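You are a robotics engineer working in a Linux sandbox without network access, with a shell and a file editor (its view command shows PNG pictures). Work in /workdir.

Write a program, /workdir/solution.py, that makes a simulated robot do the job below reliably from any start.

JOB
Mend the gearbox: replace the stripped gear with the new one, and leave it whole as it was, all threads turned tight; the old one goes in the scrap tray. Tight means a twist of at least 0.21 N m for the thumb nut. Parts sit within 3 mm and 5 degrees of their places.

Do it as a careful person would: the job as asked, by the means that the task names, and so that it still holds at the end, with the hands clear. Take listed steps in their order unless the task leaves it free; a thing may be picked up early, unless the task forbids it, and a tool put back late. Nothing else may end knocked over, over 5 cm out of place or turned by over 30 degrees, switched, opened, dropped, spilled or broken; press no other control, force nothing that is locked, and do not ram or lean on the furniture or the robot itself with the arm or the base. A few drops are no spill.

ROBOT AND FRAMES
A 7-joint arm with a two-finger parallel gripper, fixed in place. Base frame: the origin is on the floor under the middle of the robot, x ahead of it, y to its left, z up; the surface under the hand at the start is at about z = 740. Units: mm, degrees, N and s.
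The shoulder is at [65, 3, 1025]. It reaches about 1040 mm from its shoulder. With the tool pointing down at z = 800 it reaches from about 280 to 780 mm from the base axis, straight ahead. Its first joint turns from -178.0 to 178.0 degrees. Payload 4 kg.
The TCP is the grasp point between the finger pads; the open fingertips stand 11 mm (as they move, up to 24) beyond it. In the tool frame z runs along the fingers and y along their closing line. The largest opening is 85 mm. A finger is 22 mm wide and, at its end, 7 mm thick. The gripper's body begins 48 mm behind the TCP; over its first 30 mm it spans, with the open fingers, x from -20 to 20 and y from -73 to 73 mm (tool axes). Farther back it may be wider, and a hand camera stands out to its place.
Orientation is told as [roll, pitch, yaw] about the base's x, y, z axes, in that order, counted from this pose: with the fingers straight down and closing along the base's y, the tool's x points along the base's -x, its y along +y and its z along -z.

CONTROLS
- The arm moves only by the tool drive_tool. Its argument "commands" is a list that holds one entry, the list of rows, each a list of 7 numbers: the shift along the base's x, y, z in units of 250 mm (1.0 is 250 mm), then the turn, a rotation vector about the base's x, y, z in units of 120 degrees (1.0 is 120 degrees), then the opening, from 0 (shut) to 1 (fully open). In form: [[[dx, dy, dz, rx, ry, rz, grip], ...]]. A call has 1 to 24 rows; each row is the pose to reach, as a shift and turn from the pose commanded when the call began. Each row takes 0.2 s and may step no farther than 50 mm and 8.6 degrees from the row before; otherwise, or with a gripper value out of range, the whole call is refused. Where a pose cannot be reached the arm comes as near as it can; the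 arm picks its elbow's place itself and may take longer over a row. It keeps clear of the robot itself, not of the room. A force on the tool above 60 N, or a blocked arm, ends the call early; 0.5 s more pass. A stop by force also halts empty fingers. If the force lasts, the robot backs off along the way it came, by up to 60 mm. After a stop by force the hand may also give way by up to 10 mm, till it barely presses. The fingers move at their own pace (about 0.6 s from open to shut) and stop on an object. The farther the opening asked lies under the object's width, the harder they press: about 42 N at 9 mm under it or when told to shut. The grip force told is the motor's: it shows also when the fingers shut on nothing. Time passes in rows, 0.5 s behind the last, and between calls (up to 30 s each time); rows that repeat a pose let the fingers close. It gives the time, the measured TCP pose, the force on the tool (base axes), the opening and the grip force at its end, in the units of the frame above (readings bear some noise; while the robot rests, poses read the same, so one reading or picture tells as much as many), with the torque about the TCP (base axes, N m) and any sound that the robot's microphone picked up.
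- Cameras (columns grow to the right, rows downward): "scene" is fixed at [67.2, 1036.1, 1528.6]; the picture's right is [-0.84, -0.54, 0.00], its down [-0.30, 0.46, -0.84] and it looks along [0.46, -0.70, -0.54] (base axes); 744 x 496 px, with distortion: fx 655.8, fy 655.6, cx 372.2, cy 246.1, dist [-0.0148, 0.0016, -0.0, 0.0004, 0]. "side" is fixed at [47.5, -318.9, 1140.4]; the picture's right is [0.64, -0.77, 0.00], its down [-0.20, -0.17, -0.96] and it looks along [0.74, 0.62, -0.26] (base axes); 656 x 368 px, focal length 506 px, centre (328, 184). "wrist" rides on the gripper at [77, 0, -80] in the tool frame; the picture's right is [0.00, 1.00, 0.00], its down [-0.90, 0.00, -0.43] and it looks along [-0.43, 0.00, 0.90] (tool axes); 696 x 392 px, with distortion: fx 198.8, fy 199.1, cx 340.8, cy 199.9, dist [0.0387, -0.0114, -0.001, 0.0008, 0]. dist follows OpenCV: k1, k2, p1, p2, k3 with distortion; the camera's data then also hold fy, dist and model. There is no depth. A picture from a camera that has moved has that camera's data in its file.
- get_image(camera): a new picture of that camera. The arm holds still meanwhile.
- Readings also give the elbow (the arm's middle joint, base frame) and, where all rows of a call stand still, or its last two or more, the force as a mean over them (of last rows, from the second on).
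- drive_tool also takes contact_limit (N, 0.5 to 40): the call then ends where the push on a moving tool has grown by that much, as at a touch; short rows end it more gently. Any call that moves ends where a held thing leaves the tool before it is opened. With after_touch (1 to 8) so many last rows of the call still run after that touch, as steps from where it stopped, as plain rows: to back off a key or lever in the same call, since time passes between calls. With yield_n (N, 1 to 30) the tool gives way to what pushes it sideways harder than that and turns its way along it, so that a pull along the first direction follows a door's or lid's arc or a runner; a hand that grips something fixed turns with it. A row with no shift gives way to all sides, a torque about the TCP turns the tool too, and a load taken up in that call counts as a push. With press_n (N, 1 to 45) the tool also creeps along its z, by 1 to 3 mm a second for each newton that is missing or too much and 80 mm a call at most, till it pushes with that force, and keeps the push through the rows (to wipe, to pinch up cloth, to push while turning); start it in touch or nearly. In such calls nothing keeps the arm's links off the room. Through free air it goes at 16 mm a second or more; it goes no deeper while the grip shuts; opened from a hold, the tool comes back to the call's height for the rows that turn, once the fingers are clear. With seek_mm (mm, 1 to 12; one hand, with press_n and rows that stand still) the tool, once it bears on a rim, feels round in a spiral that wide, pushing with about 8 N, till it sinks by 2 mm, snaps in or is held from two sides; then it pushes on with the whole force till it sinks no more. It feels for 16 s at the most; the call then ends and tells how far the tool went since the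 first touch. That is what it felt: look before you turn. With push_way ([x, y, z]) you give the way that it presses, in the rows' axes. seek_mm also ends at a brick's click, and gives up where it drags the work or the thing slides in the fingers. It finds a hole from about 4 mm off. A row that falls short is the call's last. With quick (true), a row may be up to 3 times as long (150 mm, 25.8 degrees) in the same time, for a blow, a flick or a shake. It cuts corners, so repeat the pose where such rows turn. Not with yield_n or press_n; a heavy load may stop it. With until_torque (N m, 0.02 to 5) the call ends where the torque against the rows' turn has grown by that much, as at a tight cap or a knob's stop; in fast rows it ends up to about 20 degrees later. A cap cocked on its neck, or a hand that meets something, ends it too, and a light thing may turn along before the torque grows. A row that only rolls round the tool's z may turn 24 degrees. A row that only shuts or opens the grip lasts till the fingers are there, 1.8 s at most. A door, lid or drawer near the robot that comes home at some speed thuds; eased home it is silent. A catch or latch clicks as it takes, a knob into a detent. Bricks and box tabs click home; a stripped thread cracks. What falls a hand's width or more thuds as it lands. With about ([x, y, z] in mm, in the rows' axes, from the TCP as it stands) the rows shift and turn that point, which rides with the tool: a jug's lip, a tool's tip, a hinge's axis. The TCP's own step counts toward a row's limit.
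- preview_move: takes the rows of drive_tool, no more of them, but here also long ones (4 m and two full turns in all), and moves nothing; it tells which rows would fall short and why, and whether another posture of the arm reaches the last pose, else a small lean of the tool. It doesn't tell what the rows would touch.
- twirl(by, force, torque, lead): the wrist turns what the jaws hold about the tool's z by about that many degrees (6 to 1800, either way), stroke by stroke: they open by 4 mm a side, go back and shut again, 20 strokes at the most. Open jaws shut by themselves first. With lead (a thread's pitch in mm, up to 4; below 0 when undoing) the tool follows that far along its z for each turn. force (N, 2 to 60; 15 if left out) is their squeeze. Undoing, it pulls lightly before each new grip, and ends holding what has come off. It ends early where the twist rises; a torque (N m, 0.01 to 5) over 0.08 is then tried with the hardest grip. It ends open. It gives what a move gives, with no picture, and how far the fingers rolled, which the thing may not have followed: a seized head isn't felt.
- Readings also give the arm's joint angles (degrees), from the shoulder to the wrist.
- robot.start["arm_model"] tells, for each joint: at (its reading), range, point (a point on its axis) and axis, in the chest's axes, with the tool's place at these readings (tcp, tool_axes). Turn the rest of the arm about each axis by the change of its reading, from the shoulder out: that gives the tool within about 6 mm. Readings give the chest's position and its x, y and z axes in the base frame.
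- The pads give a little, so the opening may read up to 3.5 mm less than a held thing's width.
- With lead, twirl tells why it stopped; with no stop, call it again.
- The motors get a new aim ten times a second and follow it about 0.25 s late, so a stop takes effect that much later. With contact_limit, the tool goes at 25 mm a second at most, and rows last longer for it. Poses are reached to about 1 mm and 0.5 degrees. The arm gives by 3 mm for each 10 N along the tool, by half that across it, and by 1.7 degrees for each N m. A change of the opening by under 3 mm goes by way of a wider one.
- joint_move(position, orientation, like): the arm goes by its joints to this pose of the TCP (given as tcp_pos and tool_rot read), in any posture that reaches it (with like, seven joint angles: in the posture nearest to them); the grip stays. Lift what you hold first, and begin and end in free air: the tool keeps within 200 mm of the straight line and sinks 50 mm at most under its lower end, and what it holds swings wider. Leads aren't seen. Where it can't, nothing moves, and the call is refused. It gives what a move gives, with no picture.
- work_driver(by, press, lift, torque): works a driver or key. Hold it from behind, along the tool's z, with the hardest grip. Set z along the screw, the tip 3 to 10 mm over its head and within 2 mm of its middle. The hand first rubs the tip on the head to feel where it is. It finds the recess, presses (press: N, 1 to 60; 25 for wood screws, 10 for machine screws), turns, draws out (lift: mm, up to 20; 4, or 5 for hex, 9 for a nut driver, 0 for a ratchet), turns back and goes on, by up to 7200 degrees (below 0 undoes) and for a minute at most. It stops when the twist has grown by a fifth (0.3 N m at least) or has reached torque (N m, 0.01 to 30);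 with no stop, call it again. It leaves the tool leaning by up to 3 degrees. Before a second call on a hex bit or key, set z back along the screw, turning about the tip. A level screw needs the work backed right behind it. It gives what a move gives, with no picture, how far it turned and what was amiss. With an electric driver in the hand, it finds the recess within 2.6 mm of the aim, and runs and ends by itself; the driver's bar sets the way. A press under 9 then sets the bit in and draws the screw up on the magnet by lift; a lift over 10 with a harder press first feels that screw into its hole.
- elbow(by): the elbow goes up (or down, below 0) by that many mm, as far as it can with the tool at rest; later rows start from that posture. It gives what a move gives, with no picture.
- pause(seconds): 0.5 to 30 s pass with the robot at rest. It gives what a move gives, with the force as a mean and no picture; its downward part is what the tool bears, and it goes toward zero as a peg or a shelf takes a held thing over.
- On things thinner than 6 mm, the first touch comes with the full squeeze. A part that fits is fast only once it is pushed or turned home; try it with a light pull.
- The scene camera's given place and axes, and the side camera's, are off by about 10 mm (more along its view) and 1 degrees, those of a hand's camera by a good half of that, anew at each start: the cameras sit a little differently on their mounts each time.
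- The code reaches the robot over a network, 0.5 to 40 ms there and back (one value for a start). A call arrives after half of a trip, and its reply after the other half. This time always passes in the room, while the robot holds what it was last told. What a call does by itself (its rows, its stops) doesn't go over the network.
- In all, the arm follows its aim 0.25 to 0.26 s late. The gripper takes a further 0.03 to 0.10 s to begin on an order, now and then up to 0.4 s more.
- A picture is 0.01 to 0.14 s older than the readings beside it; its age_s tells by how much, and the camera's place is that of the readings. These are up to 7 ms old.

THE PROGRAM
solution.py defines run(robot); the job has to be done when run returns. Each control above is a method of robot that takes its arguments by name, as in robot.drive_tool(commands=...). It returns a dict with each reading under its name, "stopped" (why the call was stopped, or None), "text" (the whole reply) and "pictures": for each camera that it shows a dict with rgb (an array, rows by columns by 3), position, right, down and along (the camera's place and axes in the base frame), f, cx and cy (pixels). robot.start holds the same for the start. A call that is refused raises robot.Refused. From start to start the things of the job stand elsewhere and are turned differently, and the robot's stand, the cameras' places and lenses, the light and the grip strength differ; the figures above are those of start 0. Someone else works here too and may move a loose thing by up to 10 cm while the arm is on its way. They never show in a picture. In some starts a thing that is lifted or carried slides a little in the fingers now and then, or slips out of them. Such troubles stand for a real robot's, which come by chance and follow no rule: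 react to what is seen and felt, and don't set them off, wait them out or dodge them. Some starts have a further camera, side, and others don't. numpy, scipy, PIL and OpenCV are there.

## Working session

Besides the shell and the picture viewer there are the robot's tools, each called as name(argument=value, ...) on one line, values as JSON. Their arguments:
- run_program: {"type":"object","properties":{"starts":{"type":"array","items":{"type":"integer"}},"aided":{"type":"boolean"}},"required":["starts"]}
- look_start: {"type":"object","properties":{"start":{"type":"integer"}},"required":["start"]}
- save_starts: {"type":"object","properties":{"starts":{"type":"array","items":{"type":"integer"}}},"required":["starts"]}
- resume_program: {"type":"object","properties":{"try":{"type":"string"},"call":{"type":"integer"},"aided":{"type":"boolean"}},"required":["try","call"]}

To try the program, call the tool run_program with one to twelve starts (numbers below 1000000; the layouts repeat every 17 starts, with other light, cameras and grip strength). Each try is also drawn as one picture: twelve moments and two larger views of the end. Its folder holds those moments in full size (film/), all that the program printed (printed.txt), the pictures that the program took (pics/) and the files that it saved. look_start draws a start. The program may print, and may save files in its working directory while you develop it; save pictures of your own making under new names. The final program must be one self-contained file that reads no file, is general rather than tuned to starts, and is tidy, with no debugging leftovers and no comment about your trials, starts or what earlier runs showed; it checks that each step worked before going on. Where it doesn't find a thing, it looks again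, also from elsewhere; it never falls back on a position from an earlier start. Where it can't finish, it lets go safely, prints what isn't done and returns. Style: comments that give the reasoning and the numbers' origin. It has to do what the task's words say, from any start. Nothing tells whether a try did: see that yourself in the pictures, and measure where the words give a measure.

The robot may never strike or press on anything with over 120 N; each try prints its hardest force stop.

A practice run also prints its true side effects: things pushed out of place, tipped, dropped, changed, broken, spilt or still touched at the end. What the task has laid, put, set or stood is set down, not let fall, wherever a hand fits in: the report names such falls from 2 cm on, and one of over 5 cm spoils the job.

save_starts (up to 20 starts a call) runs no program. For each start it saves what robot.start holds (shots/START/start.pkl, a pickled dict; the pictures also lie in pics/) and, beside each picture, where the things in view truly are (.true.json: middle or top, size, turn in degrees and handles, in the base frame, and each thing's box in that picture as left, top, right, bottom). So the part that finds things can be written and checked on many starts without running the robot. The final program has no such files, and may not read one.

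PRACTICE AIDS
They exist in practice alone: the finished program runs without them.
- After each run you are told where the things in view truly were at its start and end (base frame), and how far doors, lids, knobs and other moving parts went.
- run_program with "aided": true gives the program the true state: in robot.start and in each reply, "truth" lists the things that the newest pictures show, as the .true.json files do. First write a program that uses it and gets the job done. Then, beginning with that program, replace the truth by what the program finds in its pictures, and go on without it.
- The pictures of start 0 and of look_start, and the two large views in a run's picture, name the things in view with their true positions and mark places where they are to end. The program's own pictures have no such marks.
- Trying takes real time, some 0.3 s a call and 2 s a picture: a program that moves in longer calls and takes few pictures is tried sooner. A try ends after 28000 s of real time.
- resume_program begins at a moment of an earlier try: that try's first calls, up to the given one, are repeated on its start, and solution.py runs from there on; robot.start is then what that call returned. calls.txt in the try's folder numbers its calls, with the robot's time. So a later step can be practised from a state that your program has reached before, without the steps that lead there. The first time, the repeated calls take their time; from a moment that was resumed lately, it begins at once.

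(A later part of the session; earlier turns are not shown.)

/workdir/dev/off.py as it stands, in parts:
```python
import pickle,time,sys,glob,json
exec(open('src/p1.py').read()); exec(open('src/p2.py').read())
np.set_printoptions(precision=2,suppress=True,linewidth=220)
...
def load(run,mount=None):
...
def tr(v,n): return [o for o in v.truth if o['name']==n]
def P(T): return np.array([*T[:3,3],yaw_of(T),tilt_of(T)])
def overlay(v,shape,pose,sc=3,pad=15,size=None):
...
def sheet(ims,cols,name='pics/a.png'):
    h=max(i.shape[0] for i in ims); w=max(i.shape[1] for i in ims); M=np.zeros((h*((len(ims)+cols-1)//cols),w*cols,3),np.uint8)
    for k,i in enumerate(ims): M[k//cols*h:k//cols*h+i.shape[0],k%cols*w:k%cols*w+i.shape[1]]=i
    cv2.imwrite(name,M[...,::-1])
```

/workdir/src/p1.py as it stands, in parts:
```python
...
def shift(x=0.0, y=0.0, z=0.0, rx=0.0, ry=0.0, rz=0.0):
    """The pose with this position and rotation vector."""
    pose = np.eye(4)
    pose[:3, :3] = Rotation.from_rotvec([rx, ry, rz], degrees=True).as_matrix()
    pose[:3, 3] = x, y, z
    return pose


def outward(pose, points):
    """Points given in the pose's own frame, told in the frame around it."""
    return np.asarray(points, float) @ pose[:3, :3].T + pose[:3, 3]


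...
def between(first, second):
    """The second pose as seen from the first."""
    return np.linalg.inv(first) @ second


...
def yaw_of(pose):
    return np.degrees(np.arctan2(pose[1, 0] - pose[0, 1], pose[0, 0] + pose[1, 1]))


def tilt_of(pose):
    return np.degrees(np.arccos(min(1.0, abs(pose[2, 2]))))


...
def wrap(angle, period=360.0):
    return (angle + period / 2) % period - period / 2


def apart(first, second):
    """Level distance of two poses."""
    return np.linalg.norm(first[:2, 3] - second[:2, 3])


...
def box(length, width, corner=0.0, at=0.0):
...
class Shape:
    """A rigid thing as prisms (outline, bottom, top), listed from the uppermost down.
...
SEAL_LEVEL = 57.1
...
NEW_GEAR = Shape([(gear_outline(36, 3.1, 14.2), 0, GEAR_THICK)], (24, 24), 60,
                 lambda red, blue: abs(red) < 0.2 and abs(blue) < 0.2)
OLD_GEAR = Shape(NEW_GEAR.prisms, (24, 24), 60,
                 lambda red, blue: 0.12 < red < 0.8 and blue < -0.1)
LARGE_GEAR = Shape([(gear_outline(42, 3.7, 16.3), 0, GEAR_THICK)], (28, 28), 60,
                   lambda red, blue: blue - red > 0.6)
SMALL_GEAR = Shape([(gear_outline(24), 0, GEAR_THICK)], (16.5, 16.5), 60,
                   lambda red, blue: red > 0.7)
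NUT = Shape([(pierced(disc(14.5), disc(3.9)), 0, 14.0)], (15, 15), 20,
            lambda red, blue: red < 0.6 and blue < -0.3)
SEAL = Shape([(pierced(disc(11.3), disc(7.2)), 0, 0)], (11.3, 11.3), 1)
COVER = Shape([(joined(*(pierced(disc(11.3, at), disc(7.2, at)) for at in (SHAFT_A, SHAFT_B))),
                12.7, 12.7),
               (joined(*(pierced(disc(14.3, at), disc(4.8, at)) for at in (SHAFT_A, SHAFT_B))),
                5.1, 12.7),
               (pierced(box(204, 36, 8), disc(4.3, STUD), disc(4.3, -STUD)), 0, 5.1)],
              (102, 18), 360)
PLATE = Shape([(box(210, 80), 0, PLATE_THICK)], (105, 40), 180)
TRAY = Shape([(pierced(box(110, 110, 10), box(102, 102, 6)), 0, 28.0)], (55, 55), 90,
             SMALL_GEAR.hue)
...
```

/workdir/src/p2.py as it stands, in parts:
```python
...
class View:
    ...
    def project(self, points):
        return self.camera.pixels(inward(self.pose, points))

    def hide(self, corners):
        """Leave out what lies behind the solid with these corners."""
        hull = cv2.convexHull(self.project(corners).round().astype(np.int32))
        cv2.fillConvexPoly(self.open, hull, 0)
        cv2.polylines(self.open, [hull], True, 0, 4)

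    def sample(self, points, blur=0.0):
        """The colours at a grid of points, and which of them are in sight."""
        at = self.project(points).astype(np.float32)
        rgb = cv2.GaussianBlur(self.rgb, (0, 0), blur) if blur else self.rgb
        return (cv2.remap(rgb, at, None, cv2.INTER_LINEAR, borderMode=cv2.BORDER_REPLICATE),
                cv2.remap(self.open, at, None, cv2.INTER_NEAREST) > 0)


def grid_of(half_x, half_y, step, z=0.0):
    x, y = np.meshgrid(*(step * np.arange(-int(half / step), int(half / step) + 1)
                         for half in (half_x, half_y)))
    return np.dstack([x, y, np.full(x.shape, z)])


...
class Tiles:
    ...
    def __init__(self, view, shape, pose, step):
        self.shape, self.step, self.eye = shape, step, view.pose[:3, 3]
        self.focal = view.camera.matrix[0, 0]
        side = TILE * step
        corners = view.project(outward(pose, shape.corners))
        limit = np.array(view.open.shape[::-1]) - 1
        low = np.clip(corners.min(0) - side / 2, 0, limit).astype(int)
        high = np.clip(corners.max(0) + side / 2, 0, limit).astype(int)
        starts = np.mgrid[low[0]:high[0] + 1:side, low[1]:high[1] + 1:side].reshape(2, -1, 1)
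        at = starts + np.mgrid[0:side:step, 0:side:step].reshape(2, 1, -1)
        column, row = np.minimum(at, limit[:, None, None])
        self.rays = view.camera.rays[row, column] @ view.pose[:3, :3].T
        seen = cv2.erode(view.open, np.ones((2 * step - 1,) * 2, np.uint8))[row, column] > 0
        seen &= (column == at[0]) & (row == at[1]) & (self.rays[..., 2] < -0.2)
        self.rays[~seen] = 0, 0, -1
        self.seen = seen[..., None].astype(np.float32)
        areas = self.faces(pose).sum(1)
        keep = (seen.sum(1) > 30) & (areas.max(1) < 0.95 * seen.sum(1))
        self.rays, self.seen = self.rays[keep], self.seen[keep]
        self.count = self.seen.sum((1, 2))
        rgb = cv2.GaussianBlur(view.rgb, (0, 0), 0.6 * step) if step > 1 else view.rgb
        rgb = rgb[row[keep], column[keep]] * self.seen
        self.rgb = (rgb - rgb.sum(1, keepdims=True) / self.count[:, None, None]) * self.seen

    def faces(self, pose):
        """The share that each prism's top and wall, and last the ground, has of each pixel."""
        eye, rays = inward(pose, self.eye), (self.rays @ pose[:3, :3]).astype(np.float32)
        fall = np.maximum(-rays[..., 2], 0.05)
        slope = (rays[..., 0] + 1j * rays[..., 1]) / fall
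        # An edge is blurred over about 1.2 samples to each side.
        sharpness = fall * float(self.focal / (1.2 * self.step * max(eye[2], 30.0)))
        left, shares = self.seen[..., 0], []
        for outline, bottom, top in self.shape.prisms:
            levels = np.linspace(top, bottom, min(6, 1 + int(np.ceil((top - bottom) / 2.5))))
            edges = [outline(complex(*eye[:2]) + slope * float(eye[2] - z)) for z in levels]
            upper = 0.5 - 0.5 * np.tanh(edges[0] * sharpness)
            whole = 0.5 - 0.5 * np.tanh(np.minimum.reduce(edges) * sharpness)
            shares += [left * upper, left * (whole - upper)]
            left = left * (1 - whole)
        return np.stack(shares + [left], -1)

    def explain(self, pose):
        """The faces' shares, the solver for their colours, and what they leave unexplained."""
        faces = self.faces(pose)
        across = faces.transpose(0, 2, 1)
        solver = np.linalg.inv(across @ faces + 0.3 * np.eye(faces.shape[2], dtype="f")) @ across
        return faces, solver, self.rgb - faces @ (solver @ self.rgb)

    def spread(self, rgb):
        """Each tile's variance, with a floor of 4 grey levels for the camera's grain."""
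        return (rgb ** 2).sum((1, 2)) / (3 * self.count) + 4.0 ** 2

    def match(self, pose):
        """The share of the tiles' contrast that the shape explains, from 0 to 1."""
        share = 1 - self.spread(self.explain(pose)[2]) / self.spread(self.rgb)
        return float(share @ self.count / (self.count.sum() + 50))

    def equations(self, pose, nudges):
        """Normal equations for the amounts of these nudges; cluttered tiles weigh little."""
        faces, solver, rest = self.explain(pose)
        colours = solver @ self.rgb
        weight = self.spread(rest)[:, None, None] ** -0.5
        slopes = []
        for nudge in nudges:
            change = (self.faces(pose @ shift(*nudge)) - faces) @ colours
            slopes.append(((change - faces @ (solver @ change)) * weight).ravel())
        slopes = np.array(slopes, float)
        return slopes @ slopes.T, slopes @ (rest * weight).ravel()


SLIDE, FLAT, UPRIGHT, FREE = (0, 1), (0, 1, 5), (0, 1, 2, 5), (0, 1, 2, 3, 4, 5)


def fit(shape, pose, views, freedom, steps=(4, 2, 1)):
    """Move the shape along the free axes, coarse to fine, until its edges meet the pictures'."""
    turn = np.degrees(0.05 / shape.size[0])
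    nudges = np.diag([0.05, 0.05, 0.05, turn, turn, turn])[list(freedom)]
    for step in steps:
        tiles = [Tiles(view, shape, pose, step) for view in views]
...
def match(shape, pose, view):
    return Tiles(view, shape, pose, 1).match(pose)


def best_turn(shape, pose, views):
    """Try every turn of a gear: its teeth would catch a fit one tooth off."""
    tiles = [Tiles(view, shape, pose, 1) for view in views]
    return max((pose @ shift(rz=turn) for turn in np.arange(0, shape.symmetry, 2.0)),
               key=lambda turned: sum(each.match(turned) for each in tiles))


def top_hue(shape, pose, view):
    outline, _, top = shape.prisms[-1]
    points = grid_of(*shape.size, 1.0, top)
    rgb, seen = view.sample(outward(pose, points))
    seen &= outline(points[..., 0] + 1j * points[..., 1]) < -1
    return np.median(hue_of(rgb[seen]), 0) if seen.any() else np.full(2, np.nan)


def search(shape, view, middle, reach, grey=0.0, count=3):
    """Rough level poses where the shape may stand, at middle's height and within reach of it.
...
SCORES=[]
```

```bash
cd /workdir && cat > dev/t4.py <<'E'
exec(open('dev/off.py').read())
out={}
def cal(cam,use,c):
    obs=[]
    for j,v in enumerate(use):
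        ps=search(SEAL,v,shift(c[0],c[1],808.6),60,count=2)
        if len(ps)<2 or not 34<apart(*ps)<52: print('skip',j); continue
        ps.sort(key=lambda p:-p[1,3])
        for i,p in enumerate(ps):
            p=fit(SEAL,p,[v],(0,1,2),(1,1)); obs.append((v,i,v.project(p[:3,3]),j,match(SEAL,p,v)))
    def f(x):
        cam.mount=cam.told_mount@shift(*x[:6]); G=shift(c[0]+x[6],c[1]+x[7],751.5+x[8],rz=90+x[9])
        return np.concatenate([v.project(outward(G,((16.5,-25.4)[i],0,SEAL_LEVEL)))-uv for v,i,uv,j,m in obs]+[x[3:6]*.1,x[8:9]*(1 if len(use)<8 else 0)])
    r=least_squares(f,np.zeros(10),loss='soft_l1',f_scale=.2); f(r.x)
    print('   ',r.x,'rms %.3f'%np.std(r.fun)); print('      ',np.linalg.norm(r.fun.reshape(-1,2),axis=1))
    return cam.mount,shift(c[0]+r.x[6],c[1]+r.x[7],751.5+r.x[8],rz=90+r.x[9])
for s in (1,3,5,7,8,10,14,15):
    cam,vs=load(f'006_start{s}'); c=np.array(tr(vs[0],'gearbox cover')[0]['centre'])
    print(s,[r['pictures']['wrist']['age_s'] for n,k,r in pickle.load(open(f'runs/006_start{s}/log.pkl','rb')) if n=='get_image'][2:12])
    out[s]=cal(cam,vs[2:12],c)
pickle.dump(out,open('dev/mountsB.pkl','wb'))
E
python3 dev/t4.py
cat > dev/t5.py <<'E'
exec(open('dev/off.py').read())
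M=pickle.load(open('dev/mountsB.pkl','rb')); ims=[]; rng=np.random.default_rng(0)
for s in M:
    cam,vs=load(f'006_start{s}',M[s][0]); G=M[s][1]; t=time.time()
    p=fit(PLATE,G,vs[2:12],UPRIGHT,(2,1)); print(s,'plate',P(between(G,p)),'yaw %.2f'%yaw_of(p),np.array([match(PLATE,p,v) for v in vs[:12]]),'%.1fs'%(time.time()-t))
    print('    single',*[P(between(G,fit(PLATE,G@shift(*rng.normal(0,2,2),0,rz=rng.normal()),[vs[j]],FLAT)))[[0,1,3]] for j in (2,4,5,10,11)])
    ims.append(overlay(vs[10],PLATE,p,size=450,pad=60))
sheet(ims,4)
E
python3 dev/t5.py
```

```text
1 [0.055, 0.031, 0.027, 0.032, 0.05, 0.036, 0.045, 0.043, 0.033, 0.038]
    [ 2.6   2.72 -2.78 -0.27  0.64  0.32 -0.09  0.13  0.24 -0.05] rms 0.157
       [0.17 0.13 0.18 0.4  0.34 0.38 0.09 0.25 0.12 0.21 0.15 0.25 0.2  0.12 0.23 0.48 0.1  0.11 0.11 0.06 0.07 0.03]
3 [0.039, 0.029, 0.042, 0.026, 0.041, 0.02, 0.026, 0.017, 0.032, 0.043]
    [-1.1  -4.48 -4.75 -0.01  0.33  0.16  0.04  0.12  0.51  0.29] rms 0.129
       [0.05 0.26 0.11 0.06 0.31 0.12 0.38 0.3  0.13 0.17 0.1  0.19 0.14 0.1  0.24 0.1  0.24 0.04 0.18 0.14 0.03 0.02]
5 [0.037, 0.04, 0.019, 0.031, 0.021, 0.033, 0.046, 0.049, 0.018, 0.04]
skip 1
skip 4
skip 5
skip 6
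    [  155.44  1658.02 -3441.5    -17.1    -44.13    37.89   -20.18   -17.42  3859.34   -43.77] rms 14.230
       [ 6.23  1.54 36.44  1.49 16.03 49.39 12.18 28.91 23.73  0.15  8.42  0.23  4.73  3.79]
7 [0.034, 0.043, 0.018, 0.031, 0.045, 0.021, 0.031, 0.045, 0.018, 0.031]
    [  1.25   9.04 -13.28  -0.04   0.28   0.02  -0.05   0.16   0.64   0.05] rms 9.696
       [ 0.09  0.13  0.33  0.43 47.31 45.72  0.1   0.13  0.06  0.1   0.31  0.08  0.04  0.16  0.03  0.56  0.21  0.09  0.06  0.14  0.03  0.  ]
8 [0.054, 0.053, 0.029, 0.033, 0.037, 0.047, 0.041, 0.031, 0.026, 0.03]
    [ 3.61  1.49 -5.14 -0.86 -0.1   0.43 -0.01  0.11  1.1  -0.39] rms 0.174
       [0.38 0.39 0.22 0.17 0.1  0.3  0.18 0.22 0.13 0.07 0.04 0.21 0.32 0.41 0.13 0.49 0.14 0.22 0.3  0.11 0.09 0.04]
10 [0.074, 0.092, 0.094, 0.072, 0.085, 0.067, 0.081, 0.075, 0.092, 0.081]
    [-3.62  0.82 -3.38 -0.7   0.73 -0.03 -0.04  0.1   0.56  0.34] rms 0.399
       [0.86 0.77 0.44 0.46 0.78 1.25 0.35 0.4  0.65 0.72 0.31 0.21 0.2  0.19 0.15 0.32 0.58 0.81 0.59 0.45 0.1  0.  ]
14 [0.092, 0.115, 0.087, 0.087, 0.085, 0.085, 0.098, 0.094, 0.095, 0.106]
    [ 4.03 -3.17  3.62 -0.36  0.17 -0.21 -0.02 -0.26  0.77  0.04] rms 0.282
       [0.32 0.43 0.12 0.07 0.03 0.32 0.36 0.26 0.16 0.03 0.07 0.24 0.88 0.71 0.17 0.31 0.61 0.96 0.26 0.1  0.04 0.02]
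15 [0.087, 0.095, 0.078, 0.081, 0.09, 0.086, 0.075, 0.091, 0.068, 0.071]
    [ 3.89 -4.34  4.62  0.52  0.26 -0.5  -0.2   0.08 -0.04 -0.49] rms 0.186
       [0.45 0.59 0.03 0.29 0.36 0.31 0.21 0.14 0.24 0.28 0.38 0.17 0.18 0.28 0.06 0.26 0.13 0.08 0.21 0.19 0.06 0.05]
1 plate [-0.37  0.5  -0.41  0.    0.  ] yaw 89.95 [0.49 0.6  0.72 0.51 0.46 0.66 0.6  0.49 0.61 0.56 0.55 0.69] 0.3s
    single [-0.37  0.62  0.08] [-3.8   0.15  0.03] [-0.61  0.55  0.07] [2.11 0.09 0.28] [ 0.72 -7.34 -4.96]
3 plate [-0.5   0.36 -0.28  0.11  0.  ] yaw 90.40 [0.69 0.71 0.74 0.51 0.61 0.6  0.6  0.56 0.66 0.67 0.69 0.63] 0.3s
    single [-1.17  0.05 -0.06] [-2.22  0.41 -0.28] [-0.6   0.44  0.11] [ 0.71 -0.03  0.25] [-1.14 -0.07 -0.03]
5 plate [ 5.19  0.16 -2.12  0.86  0.  ] yaw 47.09 [0.17 0.11 0.3  0.25 0.22 0.25 0.   0.   0.   0.2  0.26 0.19] 0.3s
    single [12.35 -6.82 -5.05] [16.04 -5.64 -8.2 ] [ 15.52 -19.76 -11.47] [-1.68 17.41 -9.41] [ -9.5  -12.76  -3.67]
7 plate [-0.29  0.44 -0.32  0.08  0.  ] yaw 90.12 [0.56 0.76 0.73 0.59 0.57 0.71 0.64 0.59 0.59 0.66 0.67 0.48] 0.2s
    single [-0.51  0.28 -0.02] [-3.6  -0.02  0.08] [-0.42  0.43 -0.  ] [1.11 0.6  0.46] [-0.81 -5.93  0.02]
8 plate [-0.35  0.61 -0.07  0.04  0.  ] yaw 89.64 [0.42 0.63 0.67 0.5  0.47 0.63 0.53 0.5  0.53 0.46 0.46 0.66] 0.2s
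    single [-1.38  0.58 -0.1 ] [ -5.41 -11.59  -7.99] [-0.78  0.79  0.2 ] [ 1.94 19.26 -0.14] [-1.02  0.01 -0.24]
10 plate [-0.99  0.45  0.38 -0.05  0.  ] yaw 90.29 [0.48 0.63 0.64 0.45 0.44 0.61 0.55 0.49 0.57 0.53 0.51 0.61] 0.3s
    single [-2.09  1.22  0.28] [-4.46 -7.9  -6.19] [-0.88  0.92  0.14] [1.05 0.11 0.7 ] [-0.65 -4.7  -0.05]
14 plate [-0.58  0.58 -0.32  0.11  0.  ] yaw 90.15 [0.66 0.49 0.69 0.48 0.51 0.58 0.6  0.51 0.57 0.62 0.62 0.72] 0.2s
    single [-1.08  0.88  0.2 ] [-3.96  0.28 -0.1 ] [-0.46 -3.22  0.12] [2.   0.41 0.5 ] [ 0.45 -6.67 -3.61]
15 plate [-0.19  0.37 -0.15  0.11  0.  ] yaw 89.62 [0.7  0.47 0.56 0.44 0.47 0.55 0.48 0.45 0.58 0.55 0.52 0.64] 0.2s
    single [-0.75  0.71  0.04] [-3.7  -0.26 -0.05] [-0.16 -2.83 -0.15] [ 0.28 -0.01  0.02] [-0.2   0.35 -0.04]
```

View /workdir/pics/a.png

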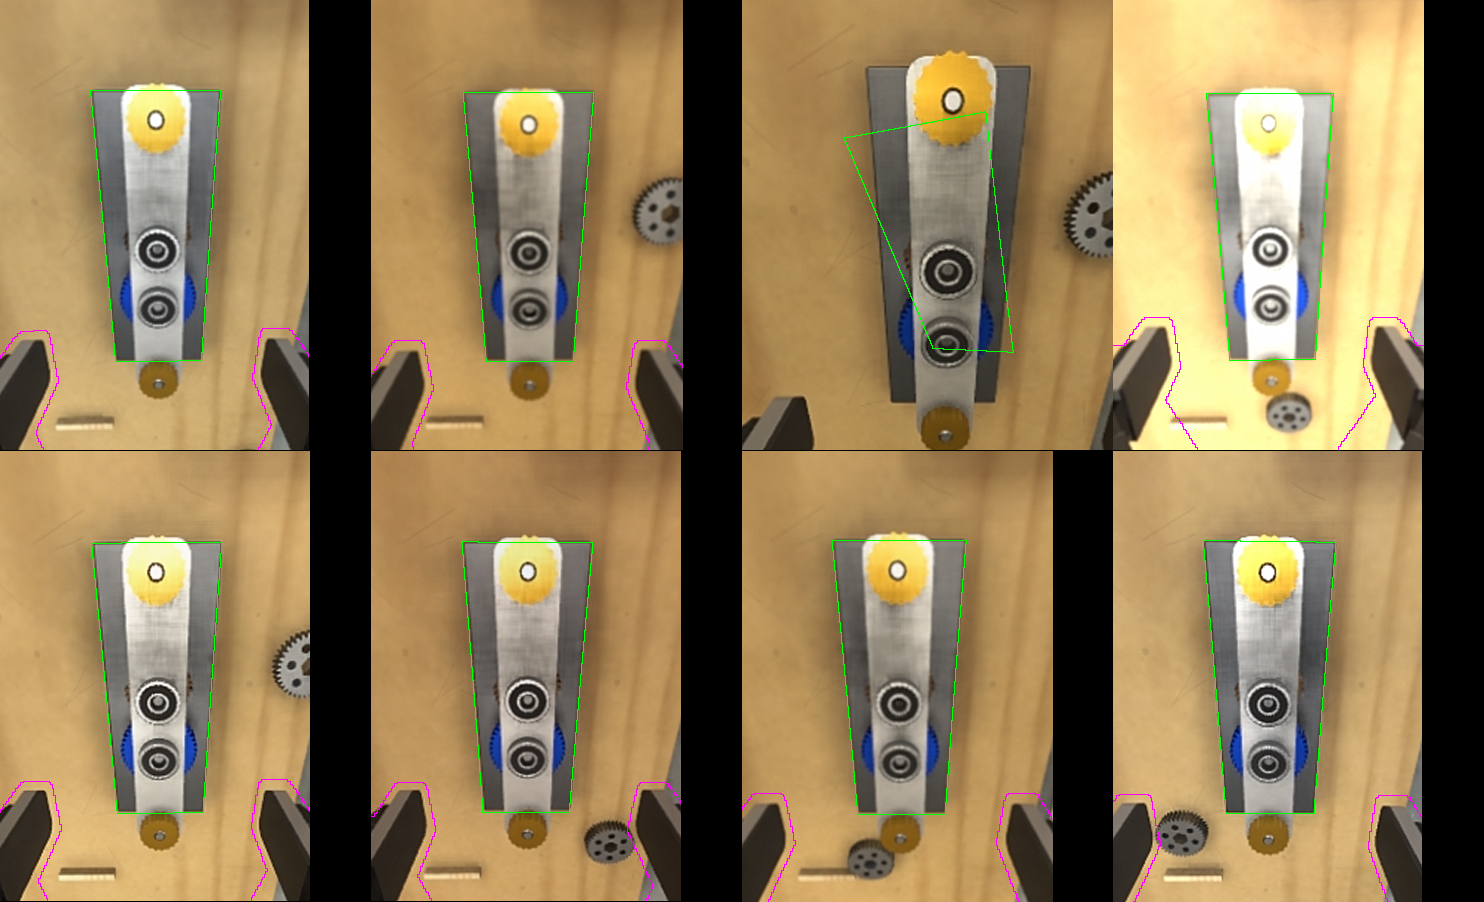

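```bash
cd /workdir && cat > dev/t6.py <<'E'
exec(open('dev/off.py').read())
M=pickle.load(open('dev/mountsB.pkl','rb')); ims=[]
for s in (1,3):
    cam,vs=load(f'006_start{s}',M[s][0]); G=M[s][1]
    for j,cx,cy in ((10,105,40),(10,105,-40),(10,-105,40),(10,-105,-40),(4,105,40),(4,-105,40),(5,105,-40),(5,-105,-40),(1,-105,40),(1,-105,-40)):
        pts=outward(G@shift(cx,cy),grid_of(15,15,0.1,12.5)); rgb,_=vs[j].sample(pts); im=rgb.astype(np.uint8).copy(); im[150,::4]=(0,255,0); im[::4,150]=(0,255,0); cv2.putText(im,f'{s} v{j} {cx} {cy}',(5,20),0,.6,(255,0,255),2); ims.append(im)
sheet(ims,5)
E
python3 dev/t6.py
```

```text
(no output)
```

View /workdir/pics/a.png

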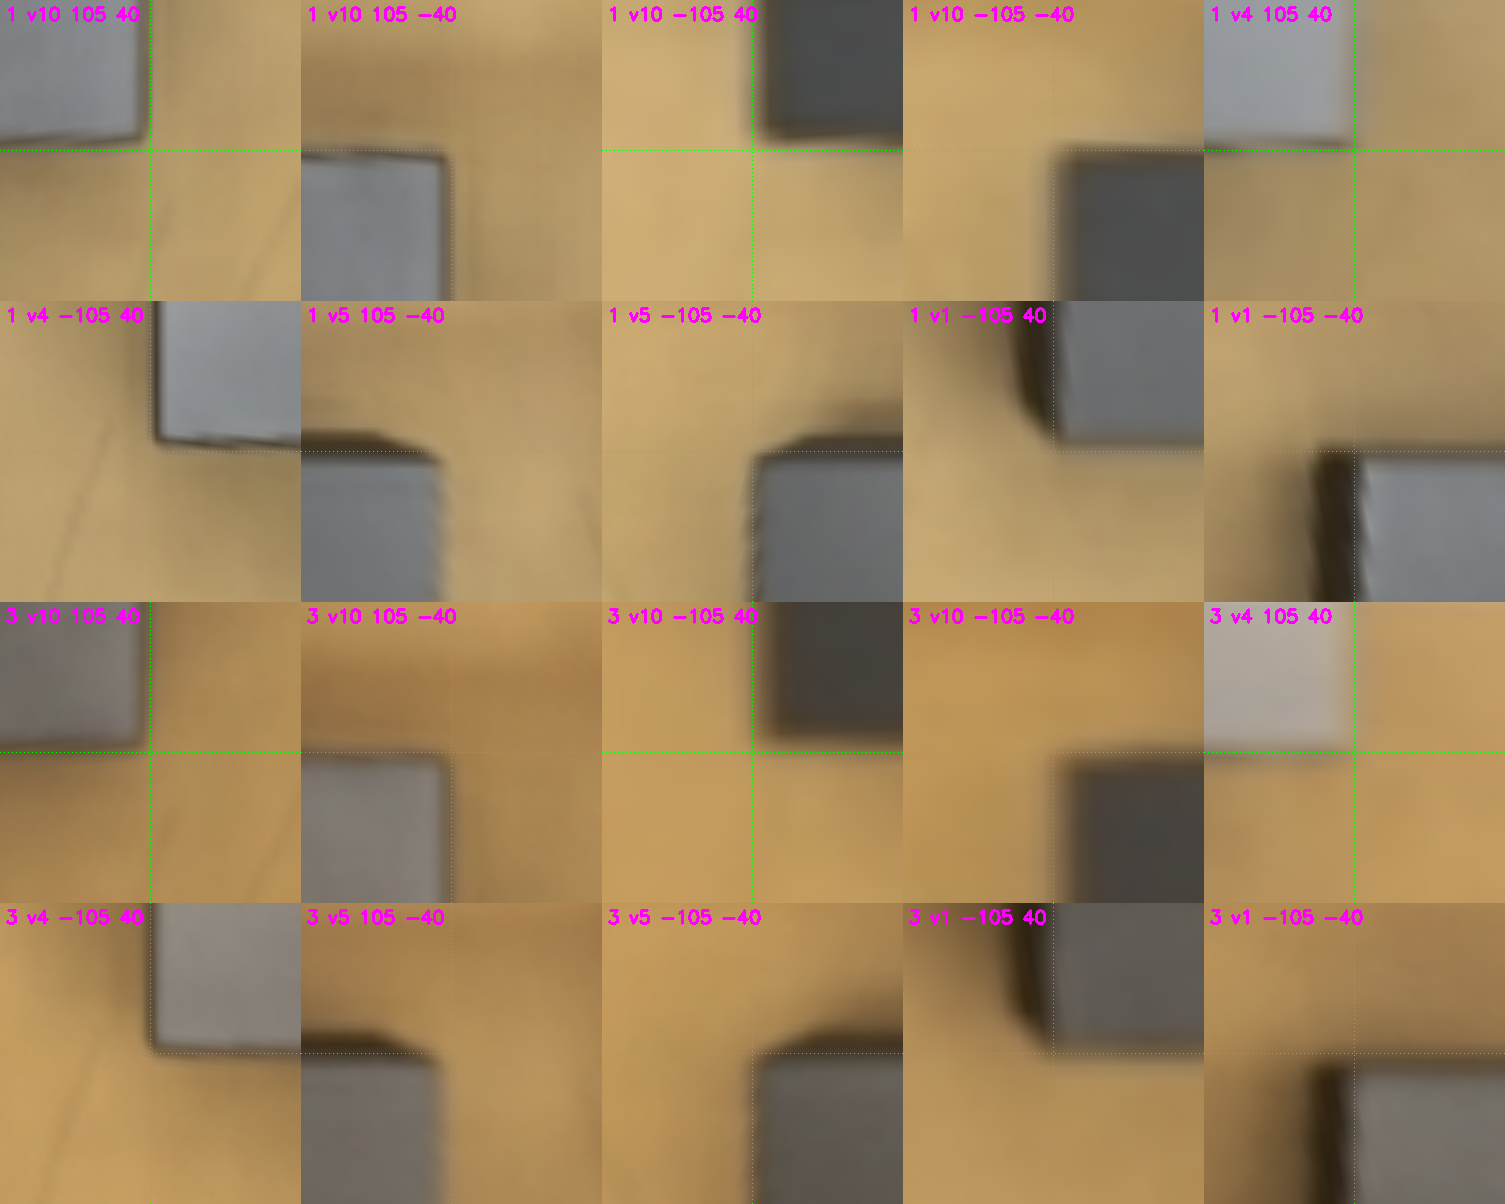

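```bash
cd /workdir && python3 - <<'E'
s=open('src/p2.py').read()
a=s.index("        rgb = rgb[row[keep], column[keep]] * self.seen"); b=s.index("    def faces(self, pose):")
s=s[:a]+'''        self.rgb = rgb[row[keep], column[keep]] * self.seen
        mean = self.rgb.sum(1, keepdims=True) / self.count[:, None, None]
        self.contrast = self.spread((self.rgb - mean) * self.seen)

'''+s[b:]
a=s.index("    def explain(self, pose):"); b=s.index("SLIDE, FLAT")
s=s[:a]+'''    def explain(self, pose):
        """The faces' shares, their colours in each tile, and the solver for these colours."""
        faces = self.faces(pose)
        across = faces.transpose(0, 2, 1)
        overlap, unit = across @ faces, np.eye(faces.shape[2], dtype="f")
        overall = np.linalg.solve(overlap.sum(0) + unit,
                                  (across @ self.rgb).sum(0) + self.rgb.sum((0, 1)) / (2 * self.count.sum() + 1))
        # A face that fills only a few pixels of a tile keeps near its overall colour.
        solver = np.linalg.inv(overlap + LAM * unit) @ across
        return faces, overall + solver @ (self.rgb - faces @ overall), solver

    def spread(self, rgb):
        """Each tile's variance, with a floor of 4 grey levels for the camera's grain."""
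        return (rgb ** 2).sum((1, 2)) / (3 * self.count) + 4.0 ** 2

    def match(self, pose):
        """The share of the tiles' contrast that the shape explains, from 0 to 1."""
        faces, colours, _ = self.explain(pose)
        share = 1 - self.spread(self.rgb - faces @ colours) / self.contrast
        return float(np.maximum(share, 0) @ self.count / (self.count.sum() + 50))

    def equations(self, pose, nudges):
        """Normal equations for the amounts of these nudges; cluttered tiles weigh little."""
        faces, colours, solver = self.explain(pose)
        rest = self.rgb - faces @ colours
        spread = self.spread(rest)
        weight = (spread + MED * np.median(np.append(spread, 16)))[:, None, None] ** -0.5
        slopes = []
        for nudge in nudges:
            change = (self.faces(pose @ shift(*nudge)) - faces) @ colours
            slopes.append(((change - faces @ (solver @ change)) * weight).ravel())
        slopes = np.array(slopes, float)
        return slopes @ slopes.T, slopes @ (rest * weight).ravel()


LAM=2.0; MED=1.0
'''+s[b:]
open('src/p2.py','w').write(s)
E
sed -i 's/ps=search(SEAL,v,shift(c\[0\],c\[1\],808.6),60,count=2)/ps=search(SEAL,v,shift(c[0],c[1],808.6),45,count=2)/; s/^    out\[s\]=cal/    cam.mount=cam.told_mount@shift(*pickle.load(open("dev\/mounts.pkl","rb"))[s]); out[s]=cal/' dev/t4.py; python3 dev/t4.py | grep rms
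cat > dev/t5.py <<'E'
exec(open('dev/off.py').read())
M=pickle.load(open('dev/mountsB.pkl','rb')); D={s:load(f'006_start{s}',M[s][0])[1][:12] for s in M}
for s in M:
    for v in D[s]:
        v.hide(outward(M[s][1]@shift(z=44),COVER.corners*(1,1,1.3)))
LAM=2
for dims in ((210,80,12.5),(209,79,12.5),(208.4,78.4,12.5),(209,79,12),(210,80,11.5),(209.5,79.5,11.5)):
    PL=Shape([(box(*dims[:2]),0,dims[2])],(105,40),180); R=[]
    for s in M:
        G=M[s][1]; p=fit(PL,G,D[s][2:12],UPRIGHT,(1,)); R.append([*P(between(G,p))[:4],np.mean([match(PL,p,v) for v in D[s][2:12]])*100])
    print(dims,np.mean(R,0),np.std(R,0))
PL=Shape([(box(209,79),0,12.3)],(105,40),180)
for LAM,MED in ((.3,0),(.3,1),(2,0),(2,1),(5,1),(5,3),(15,1)):
    rng=np.random.default_rng(0)
    R=np.array([[P(between(M[s][1],fit(PL,M[s][1]@shift(*rng.normal(0,2,2),0,rz=rng.normal()),[D[s][j]],FLAT)))[[0,1,3]] for j in (2,4,5,10,11)] for s in M])
    print(LAM,MED,'mean',*R.mean(0),'\n      sd',*R.std(0))
E
python3 dev/t5.py
```

```text
    [ 2.5   2.72 -2.77 -0.26  0.67  0.28 -0.08  0.11  0.19 -0.02] rms 0.149
    [-1.03 -4.58 -4.7  -0.03  0.31  0.17  0.06  0.1   0.4   0.26] rms 0.130
    [-6.72 -2.86 19.53 -0.74 -0.18 -0.09 -0.21  0.22  0.75  0.01] rms 0.175
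    [  1.45   9.45 -13.29   0.06   0.27  -0.     0.01  -0.07   0.71   0.03] rms 0.121
    [ 3.6   1.53 -5.11 -0.84 -0.1   0.38 -0.01  0.09  1.07 -0.33] rms 0.159
    [-3.64  0.73 -3.35 -0.72  0.74 -0.04 -0.02  0.09  0.53  0.36] rms 0.390
    [ 4.13 -3.24  3.68 -0.38  0.12 -0.23 -0.03 -0.26  0.71  0.07] rms 0.276
    [ 3.96 -4.35  4.69  0.52  0.24 -0.45 -0.19  0.08 -0.11 -0.5 ] rms 0.186
(210, 80, 12.5) [-0.43  0.57 -0.01  0.09 67.66] [0.28 0.08 0.23 0.04 5.04]
(209, 79, 12.5) [-0.31  0.1   0.7   0.09 67.78] [0.23 0.05 0.24 0.05 4.2 ]
(208.4, 78.4, 12.5) [-0.21 -0.19  1.08  0.1  66.88] [0.23 0.07 0.23 0.06 4.38]
(209, 79, 12) [-0.29  0.09  1.15  0.1  67.85] [0.25 0.06 0.24 0.05 4.23]
(210, 80, 11.5) [-0.45  0.53  0.89  0.1  67.93] [0.28 0.07 0.22 0.04 4.86]
(209.5, 79.5, 11.5) [-0.38  0.3   1.23  0.1  68.37] [0.27 0.05 0.2  0.04 4.48]
0.3 0 mean [-0.57 -1.31 -0.87] [-0.11 -0.09 -0.06] [-0.57  0.1   0.11] [0.04 0.04 0.22] [ 0.13 -2.95 -2.  ] 
      sd [0.82 1.73 1.22] [0.43 0.36 0.15] [0.22 0.2  0.06] [0.44 0.3  0.15] [0.75 2.42 1.69]
0.3 1 mean [-0.89 -0.94 -0.47] [-0.05 -0.07 -0.04] [-0.64  0.13  0.13] [0.15 0.07 0.18] [-0.68 -0.49 -0.33] 
      sd [0.57 1.22 0.5 ] [0.38 0.35 0.15] [0.2  0.21 0.06] [0.4  0.28 0.12] [0.43 0.83 0.51]
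2 0 mean [-0.75 -0.39 -0.32] [-0.3  -0.1  -0.07] [-0.61  0.08  0.1 ] [0.07 0.07 0.23] [-0.48 -0.41 -0.29] 
      sd [0.54 0.67 0.7 ] [0.38 0.37 0.12] [0.22 0.19 0.07] [0.41 0.28 0.1 ] [0.4  0.72 0.5 ]
2 1 mean [-0.8  -0.62 -0.34] [-0.4  -0.04 -0.06] [-0.66  0.07  0.1 ] [0.14 0.1  0.2 ] [-0.69  0.16  0.1 ] 
      sd [0.73 2.24 1.33] [0.35 0.33 0.14] [0.19 0.19 0.06] [0.42 0.27 0.09] [0.34 0.27 0.22]
5 1 mean [-1.13  0.1   0.16] [-0.52 -0.03 -0.07] [-0.68  0.09  0.1 ] [0.13 0.09 0.2 ] [-0.48  0.1   0.08] 
      sd [0.57 0.56 0.15] [0.31 0.34 0.12] [0.2  0.18 0.06] [0.42 0.27 0.09] [0.42 0.36 0.3 ]
5 3 mean [-1.02  0.06  0.1 ] [-0.52 -0.02 -0.05] [-0.69  0.09  0.1 ] [0.19 0.1  0.2 ] [-0.57  0.05  0.06] 
      sd [0.44 0.31 0.24] [0.31 0.34 0.14] [0.2  0.18 0.06] [0.43 0.26 0.09] [0.45 0.4  0.35]
15 1 mean [-0.7  -0.93 -0.43] [-0.58 -0.05 -0.07] [-0.68  0.1   0.09] [0.1  0.05 0.2 ] [-0.4  -0.16  0.  ] 
      sd [0.66 2.26 1.35] [0.32 0.33 0.07] [0.2  0.17 0.06] [0.42 0.23 0.1 ] [0.45 0.65 0.34]
```

```bash
cd /workdir && sed -i 's/^LAM=2.0; MED=1.0/LAM=3.0; MED=1.0/; ' src/p2.py && sed -i 's/PLATE = Shape(\[(box(210, 80)/PLATE = Shape([(box(209, 79)/' src/p1.py && cat > dev/t7.py <<'E'
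exec(open('dev/off.py').read())
cam,vs=load('004_start2',pickle.load(open('dev/mount2.pkl','rb')))
S={'new gear':NEW_GEAR,'stripped gear':OLD_GEAR,'large gear':LARGE_GEAR,'small gear':SMALL_GEAR,'thumb nut':NUT,'gearbox cover':COVER,'scrap tray':TRAY}
grey=top_hue(PLATE,shift(640,-90,751.5,rz=90),vs[22]); print('grey',grey)
ims=[]
for j,n in ((7,'new gear'),(7,'gearbox cover'),(8,'small gear'),(9,'small gear'),(9,'large gear'),(12,'small gear'),(12,'thumb nut'),(13,'stripped gear'),(14,'stripped gear'),(15,'large gear'),(15,'small gear'),(18,'stripped gear'),(3,'thumb nut'),(2,'thumb nut'),(4,'thumb nut'),(11,'small gear'),(14,'large gear'),(17,'stripped gear'),(5,'gearbox cover'),(6,'gearbox cover'),(18,'scrap tray'),(3,'scrap tray'),(23,'small gear'),(23,'large gear')):
    v=vs[j]; sh=S[n]; o=min(tr(v,n),key=lambda o:np.linalg.norm(o['centre']-v.tool[:3,3])); c=np.array(o['centre']); T=shift(c[0],c[1],c[2]-sh.height/2 if n!='scrap tray' else 751.5,rz=o['yaw'])
    t=time.time(); SCORES.clear(); ps=search(sh,v,T,130,grey); t1=time.time()
    if not ps: print(j,n,'none'); continue
    p=fit(sh,ps[0],[v],SLIDE if sh.symmetry<=60 else FLAT,(4,2))
    if sh.symmetry==60: p=best_turn(sh,fit(sh,p,[v],SLIDE,(1,)),[v])
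    p=fit(sh,p,[v],FLAT,(1,)); q=fit(sh,p,[v],FREE,(1,))
    e=lambda p:np.array([*(p[:3,3]-T[:3,3]),wrap(yaw_of(p)-o['yaw'],sh.symmetry),tilt_of(p)])
    print(j,n,np.array(SCORES),'seed',e(ps[0])[[0,1,3]],'flat',e(p)[[0,1,3]],'%.2f'%match(sh,p,v),'free',e(q),'%.2f'%match(sh,q,v),'hue',top_hue(sh,p,v)-grey,'%.1f %.1fs'%(t1-t,time.time()-t1))
    ims.append(overlay(v,sh,p,size=320,pad=5))
sheet(ims,6)
E
python3 dev/t7.py
```

```text
grey [ 0.09 -0.11]Traceback (most recent call last):
  File "/workdir/dev/t7.py", line 8, in <module>
    t=time.time(); SCORES.clear(); ps=search(sh,v,T,130,grey); t1=time.time()
                                      ~~~~~~^^^^^^^^^^^^^^^^^
  File "<string>", line 255, in search
  File "<string>", line 143, in <lambda>
ValueError: The truth value of an array with more than one element is ambiguous. Use a.any() or a.all()
```

View /workdir/pics/a.png

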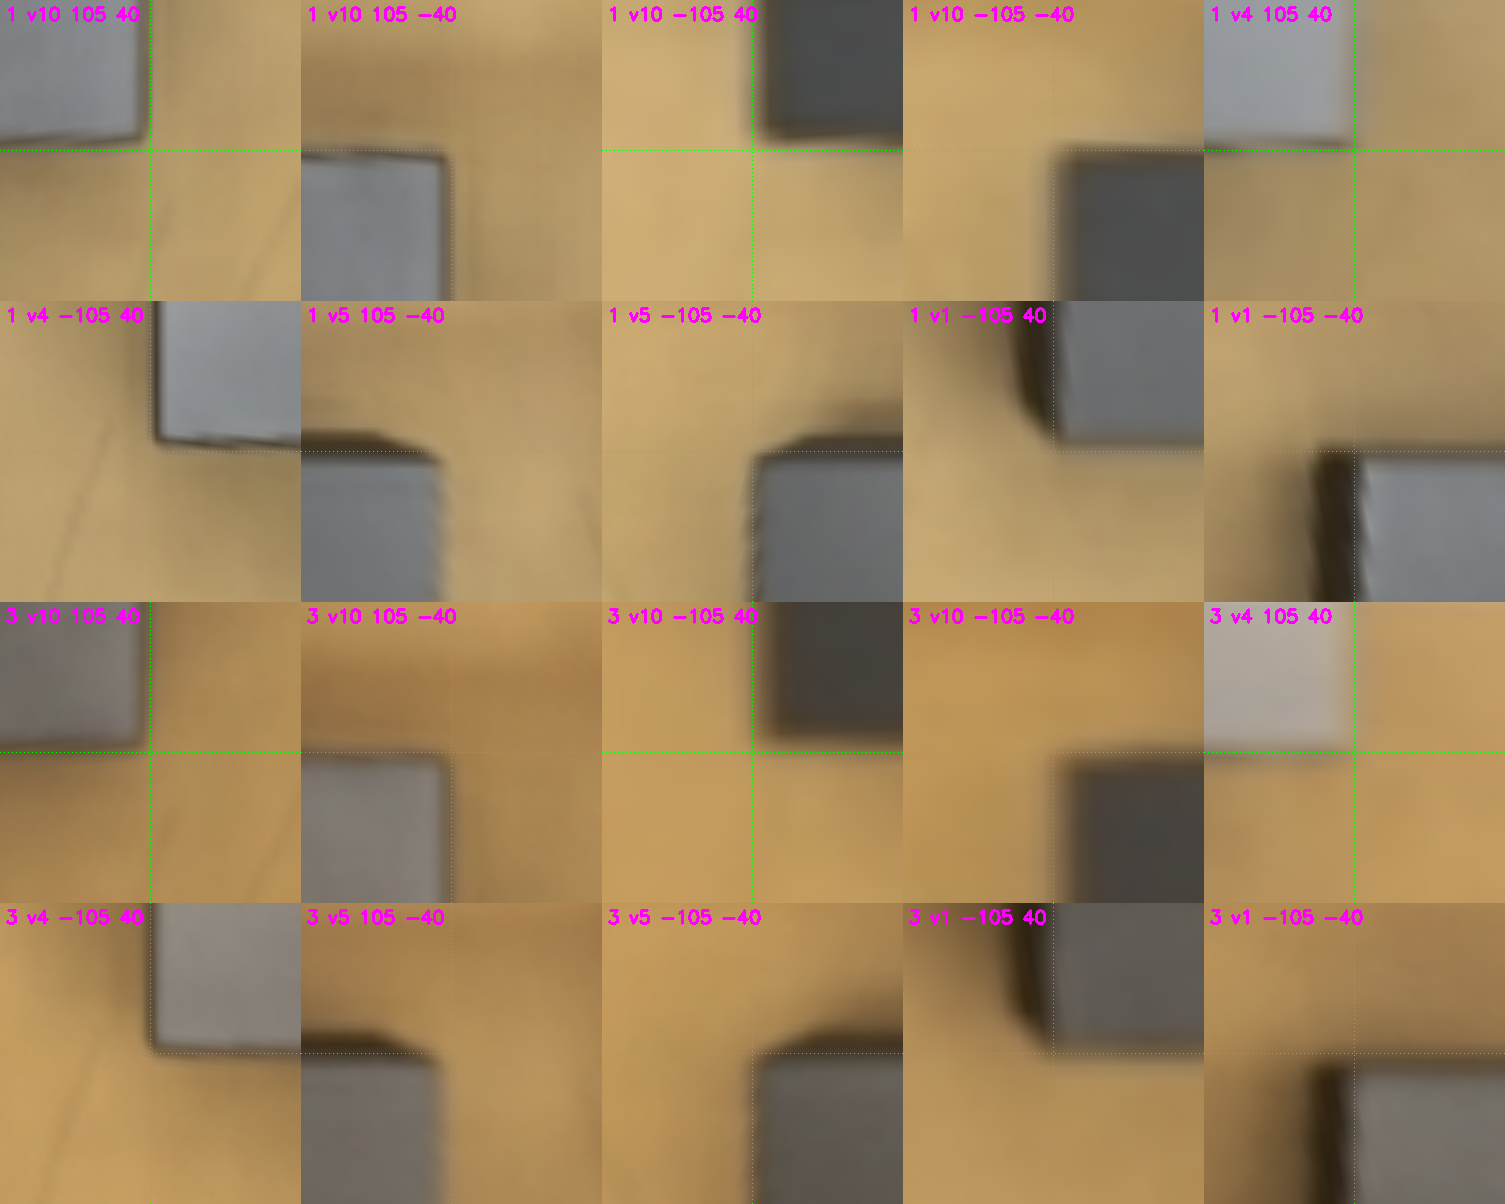

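```bash
cd /workdir && python3 - <<'E'
s=open('src/p1.py').read()
s=s.replace("abs(red) < 0.2 and abs(blue) < 0.2","(abs(red) < 0.2) & (abs(blue) < 0.2)").replace("0.12 < red < 0.8 and blue < -0.1","(red > 0.12) & (red < 0.8) & (blue < -0.1)").replace("red < 0.6 and blue < -0.3","(red < 0.6) & (blue < -0.3)")
open('src/p1.py','w').write(s)
E
python3 dev/t7.py
```

```text
grey [ 0.09 -0.11]
7 new gear [0.34 0.32 0.2 ] seed [ -1.5   0.  -20. ] flat [-0.75 -0.01  0.52] 0.82 free [-0.92  0.05  0.21  0.49  0.27] 0.82 hue [-0.01  0.  ] 0.0 0.1s
7 gearbox cover [0.55 0.3  0.26] seed [  0.     0.   178.98] flat [ -0.1   -0.57 179.97] 0.75 free [ -0.08  -0.67  -0.8  179.96   0.19] 0.76 hue [ 0.02 -0.04] 9.0 0.1s
8 small gear [0.41] seed [  0.    2.4 -30. ] flat [  0.01   1.03 -29.97] 0.51 free [  0.07   2.38   2.41 -29.74   0.96] 0.47 hue [ 1.79 -0.11] 0.1 0.1s
9 small gear [0.54] seed [  0.   0. -30.] flat [-0.17  0.35  0.09] 0.77 free [-0.61  1.2  -1.48  0.19  4.21] 0.79 hue [ 1.57 -0.02] 0.0 0.1s
9 large gear [0.56] seed [  0.   0. -30.] flat [-0.18  0.54  4.08] 0.63 free [-0.26  0.85 -0.45  4.06  2.09] 0.63 hue [-0.99  0.98] 0.0 0.2s
12 small gear [0.72] seed [  0.    2.4 -30. ] flat [0.05 0.47 0.28] 0.84 free [0.13 0.63 0.39 0.37 0.6 ] 0.84 hue [ 1.66 -0.09] 0.1 0.1s
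12 thumb nut [0.68 0.62 0.26] seed [ 0.  0. -2.] flat [  2.53 -12.07  -2.  ] 0.41 free [  2.77 -11.56   3.56  -2.     1.95] 0.44 hue [ 0.23 -0.49] 0.1 0.0s
13 stripped gear [0.28 0.16 0.16] seed [-76.5  27.  -30. ] flat [-76.38  27.63 -21.88] 0.14 free [-74.77  28.09   1.36 -21.46   5.26] 0.15 hue [ 0.19 -0.37] 0.0 0.4s
14 stripped gear [0.28 0.19 0.17] seed [-79.5  25.5 -30. ] flat [-78.38  25.42 -29.23] 0.16 free [-77.23  25.34   0.63 -28.54   5.72] 0.18 hue [ 0.2  -0.37] 0.0 0.3s
15 large gear [0.76] seed [  0.     1.75 -30.  ] flat [-0.48 -0.    4.2 ] 0.74 free [-0.54  0.74  0.47  4.28  3.48] 0.74 hue [-0.94  0.96] 0.0 0.2s
15 small gear [0.71] seed [  0.   0. -30.] flat [-0.16 -0.18  0.1 ] 0.65 free [ 0.29 -0.43 -7.8   0.21  1.46] 0.78 hue [ 1.64 -0.05] 0.1 0.1s
18 stripped gear [0.41 0.38 0.26] seed [   3. -114.  -30.] flat [   4.96 -111.11  -24.48] 0.30 free [   5.63 -109.45    0.83  -27.18    5.64] 0.33 hue [ 0.29 -0.82] 0.0 0.1s
3 thumb nut [0.72 0.41 0.11] seed [  0.    2.4 -10. ] flat [-1.46  4.9  10.  ] 0.46 free [ 0.97  9.83 12.03 -9.92 12.78] 0.49 hue [ 0.3  -1.17] 0.1 0.0s
2 thumb nut [0.42 0.16 0.1 ] seed [-1.2  1.2  5. ] flat [-0.51  1.01  5.01] 0.45 free [ 0.79 -0.97 -2.28  5.01  1.6 ] 0.54 hue [ 0.31 -1.33] 0.1 0.0s
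4 thumb nut [0.32 0.29 0.12] seed [-2.4  2.4  2. ] flat [-0.44  0.48  2.  ] 0.50 free [ 3.13 -2.77 -4.33  1.95  4.1 ] 0.65 hue [ 0.3  -1.22] 0.1 0.0s
11 small gear [0.31] seed [  0.    4.8 -30. ] flat [ 0.43  0.86 -0.04] 0.34 free [ 0.46  1.95  1.22 -0.08  1.14] 0.32 hue [ 1.85 -0.1 ] 0.1 0.1s
14 large gear [0.55] seed [  0.    3.5 -30. ] flat [0.16 0.55 4.48] 0.43 free [0.08 1.63 1.19 4.   1.47] 0.43 hue [-0.98  0.96] 0.0 0.3s
17 stripped gear [0.3  0.19 0.19] seed [  1.5 -93.  -30. ] flat [  7.94 -89.65 -28.32] 0.16 free [  7.76 -85.38   2.16 -29.38   0.76] 0.16 hue [ 0.16 -0.32] 0.0 0.2s
5 gearbox cover [0.27 0.24 0.23] seed [  0.     1.2  178.98] flat [  -0.04    1.36 -179.89] 0.56 free [   0.04    0.35   -1.   -179.97    1.07] 0.67 hue [ 0.01 -0.03] 6.0 0.2s
6 gearbox cover [0.38 0.26 0.23] seed [  0.     1.2  178.98] flat [ -0.04   0.47 179.96] 0.61 free [ -0.01   0.65  -0.66 179.98   0.64] 0.70 hue [ 0.01 -0.03] 5.9 0.1sTraceback (most recent call last):
  File "/workdir/dev/t7.py", line 7, in <module>
    v=vs[j]; sh=S[n]; o=min(tr(v,n),key=lambda o:np.linalg.norm(o['centre']-v.tool[:3,3])); c=np.array(o['centre']); T=shift(c[0],c[1],c[2]-sh.height/2 if n!='scrap tray' else 751.5,rz=o['yaw'])
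                        ~~~^^^^^^^^^^^^^^^^^^^^^^^^^^^^^^^^^^^^^^^^^^^^^^^^^^^^^^^^^^^^^^^
  File "/workdir/dev/t7.py", line 7, in <lambda>
    v=vs[j]; sh=S[n]; o=min(tr(v,n),key=lambda o:np.linalg.norm(o['centre']-v.tool[:3,3])); c=np.array(o['centre']); T=shift(c[0],c[1],c[2]-sh.height/2 if n!='scrap tray' else 751.5,rz=o['yaw'])
                                                                ~^^^^^^^^^^
KeyError: 'centre'
```

```bash
cd /workdir && python3 - <<'E'
s=open('dev/t7.py').read()
s=s.replace("o['centre']-v","o.get('centre',o.get('top'))-v").replace("c=np.array(o['centre'])","c=np.array(o.get('centre',o.get('top')))").replace("rz=o['yaw']","rz=o.setdefault('yaw',0)").replace("search(sh,v,T,130,grey)","search(sh,v,T,10,grey) or [T]")
open('dev/t7.py','w').write(s)
E
python3 dev/t7.py | grep -E "strip|tray"
```

```text
13 stripped gear [0.17] seed [  0.   6. -30.] flat [  1.78   7.54 -25.77] 0.21 free [  1.7    7.72   1.68 -25.71   2.35] 0.19 hue [ 0.22 -0.24] 0.0 0.3s
14 stripped gear [0.19] seed [  0.   0. -30.] flat [-0.18  0.64 -0.06] 0.53 free [-0.41  0.49 -0.83 -0.24  1.42] 0.56 hue [ 0.23 -0.26] 0.0 0.2s
18 stripped gear [0.26] seed [  0.   0. -30.] flat [-0.52  0.29 -0.07] 0.67 free [-0.46  1.54  1.74 -0.07  2.58] 0.67 hue [ 0.24 -0.26] 0.0 0.2s
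17 stripped gear [0.19] seed [  0.    1.5 -30. ] flat [-0.05  0.35  0.05] 0.57 free [-0.03  1.09  0.83  0.11  0.24] 0.57 hue [ 0.25 -0.29] 0.0 0.2s
18 scrap tray [0.12] seed [-3.44  3.44  0.  ] flat [-2.23  0.37 -0.05] 0.37 free [-1.45  0.24 -0.63 -0.07  0.43] 0.37 hue [ 0.98 -0.04] 0.0 0.2s
3 scrap tray [] seed [0. 0. 0.] flat [-0.14  0.15 -0.99] 0.54 free [ 2.64 -0.23 -7.18 -0.06  6.65] 0.68 hue [ 1.02 -0.03] 0.0 0.2s
```

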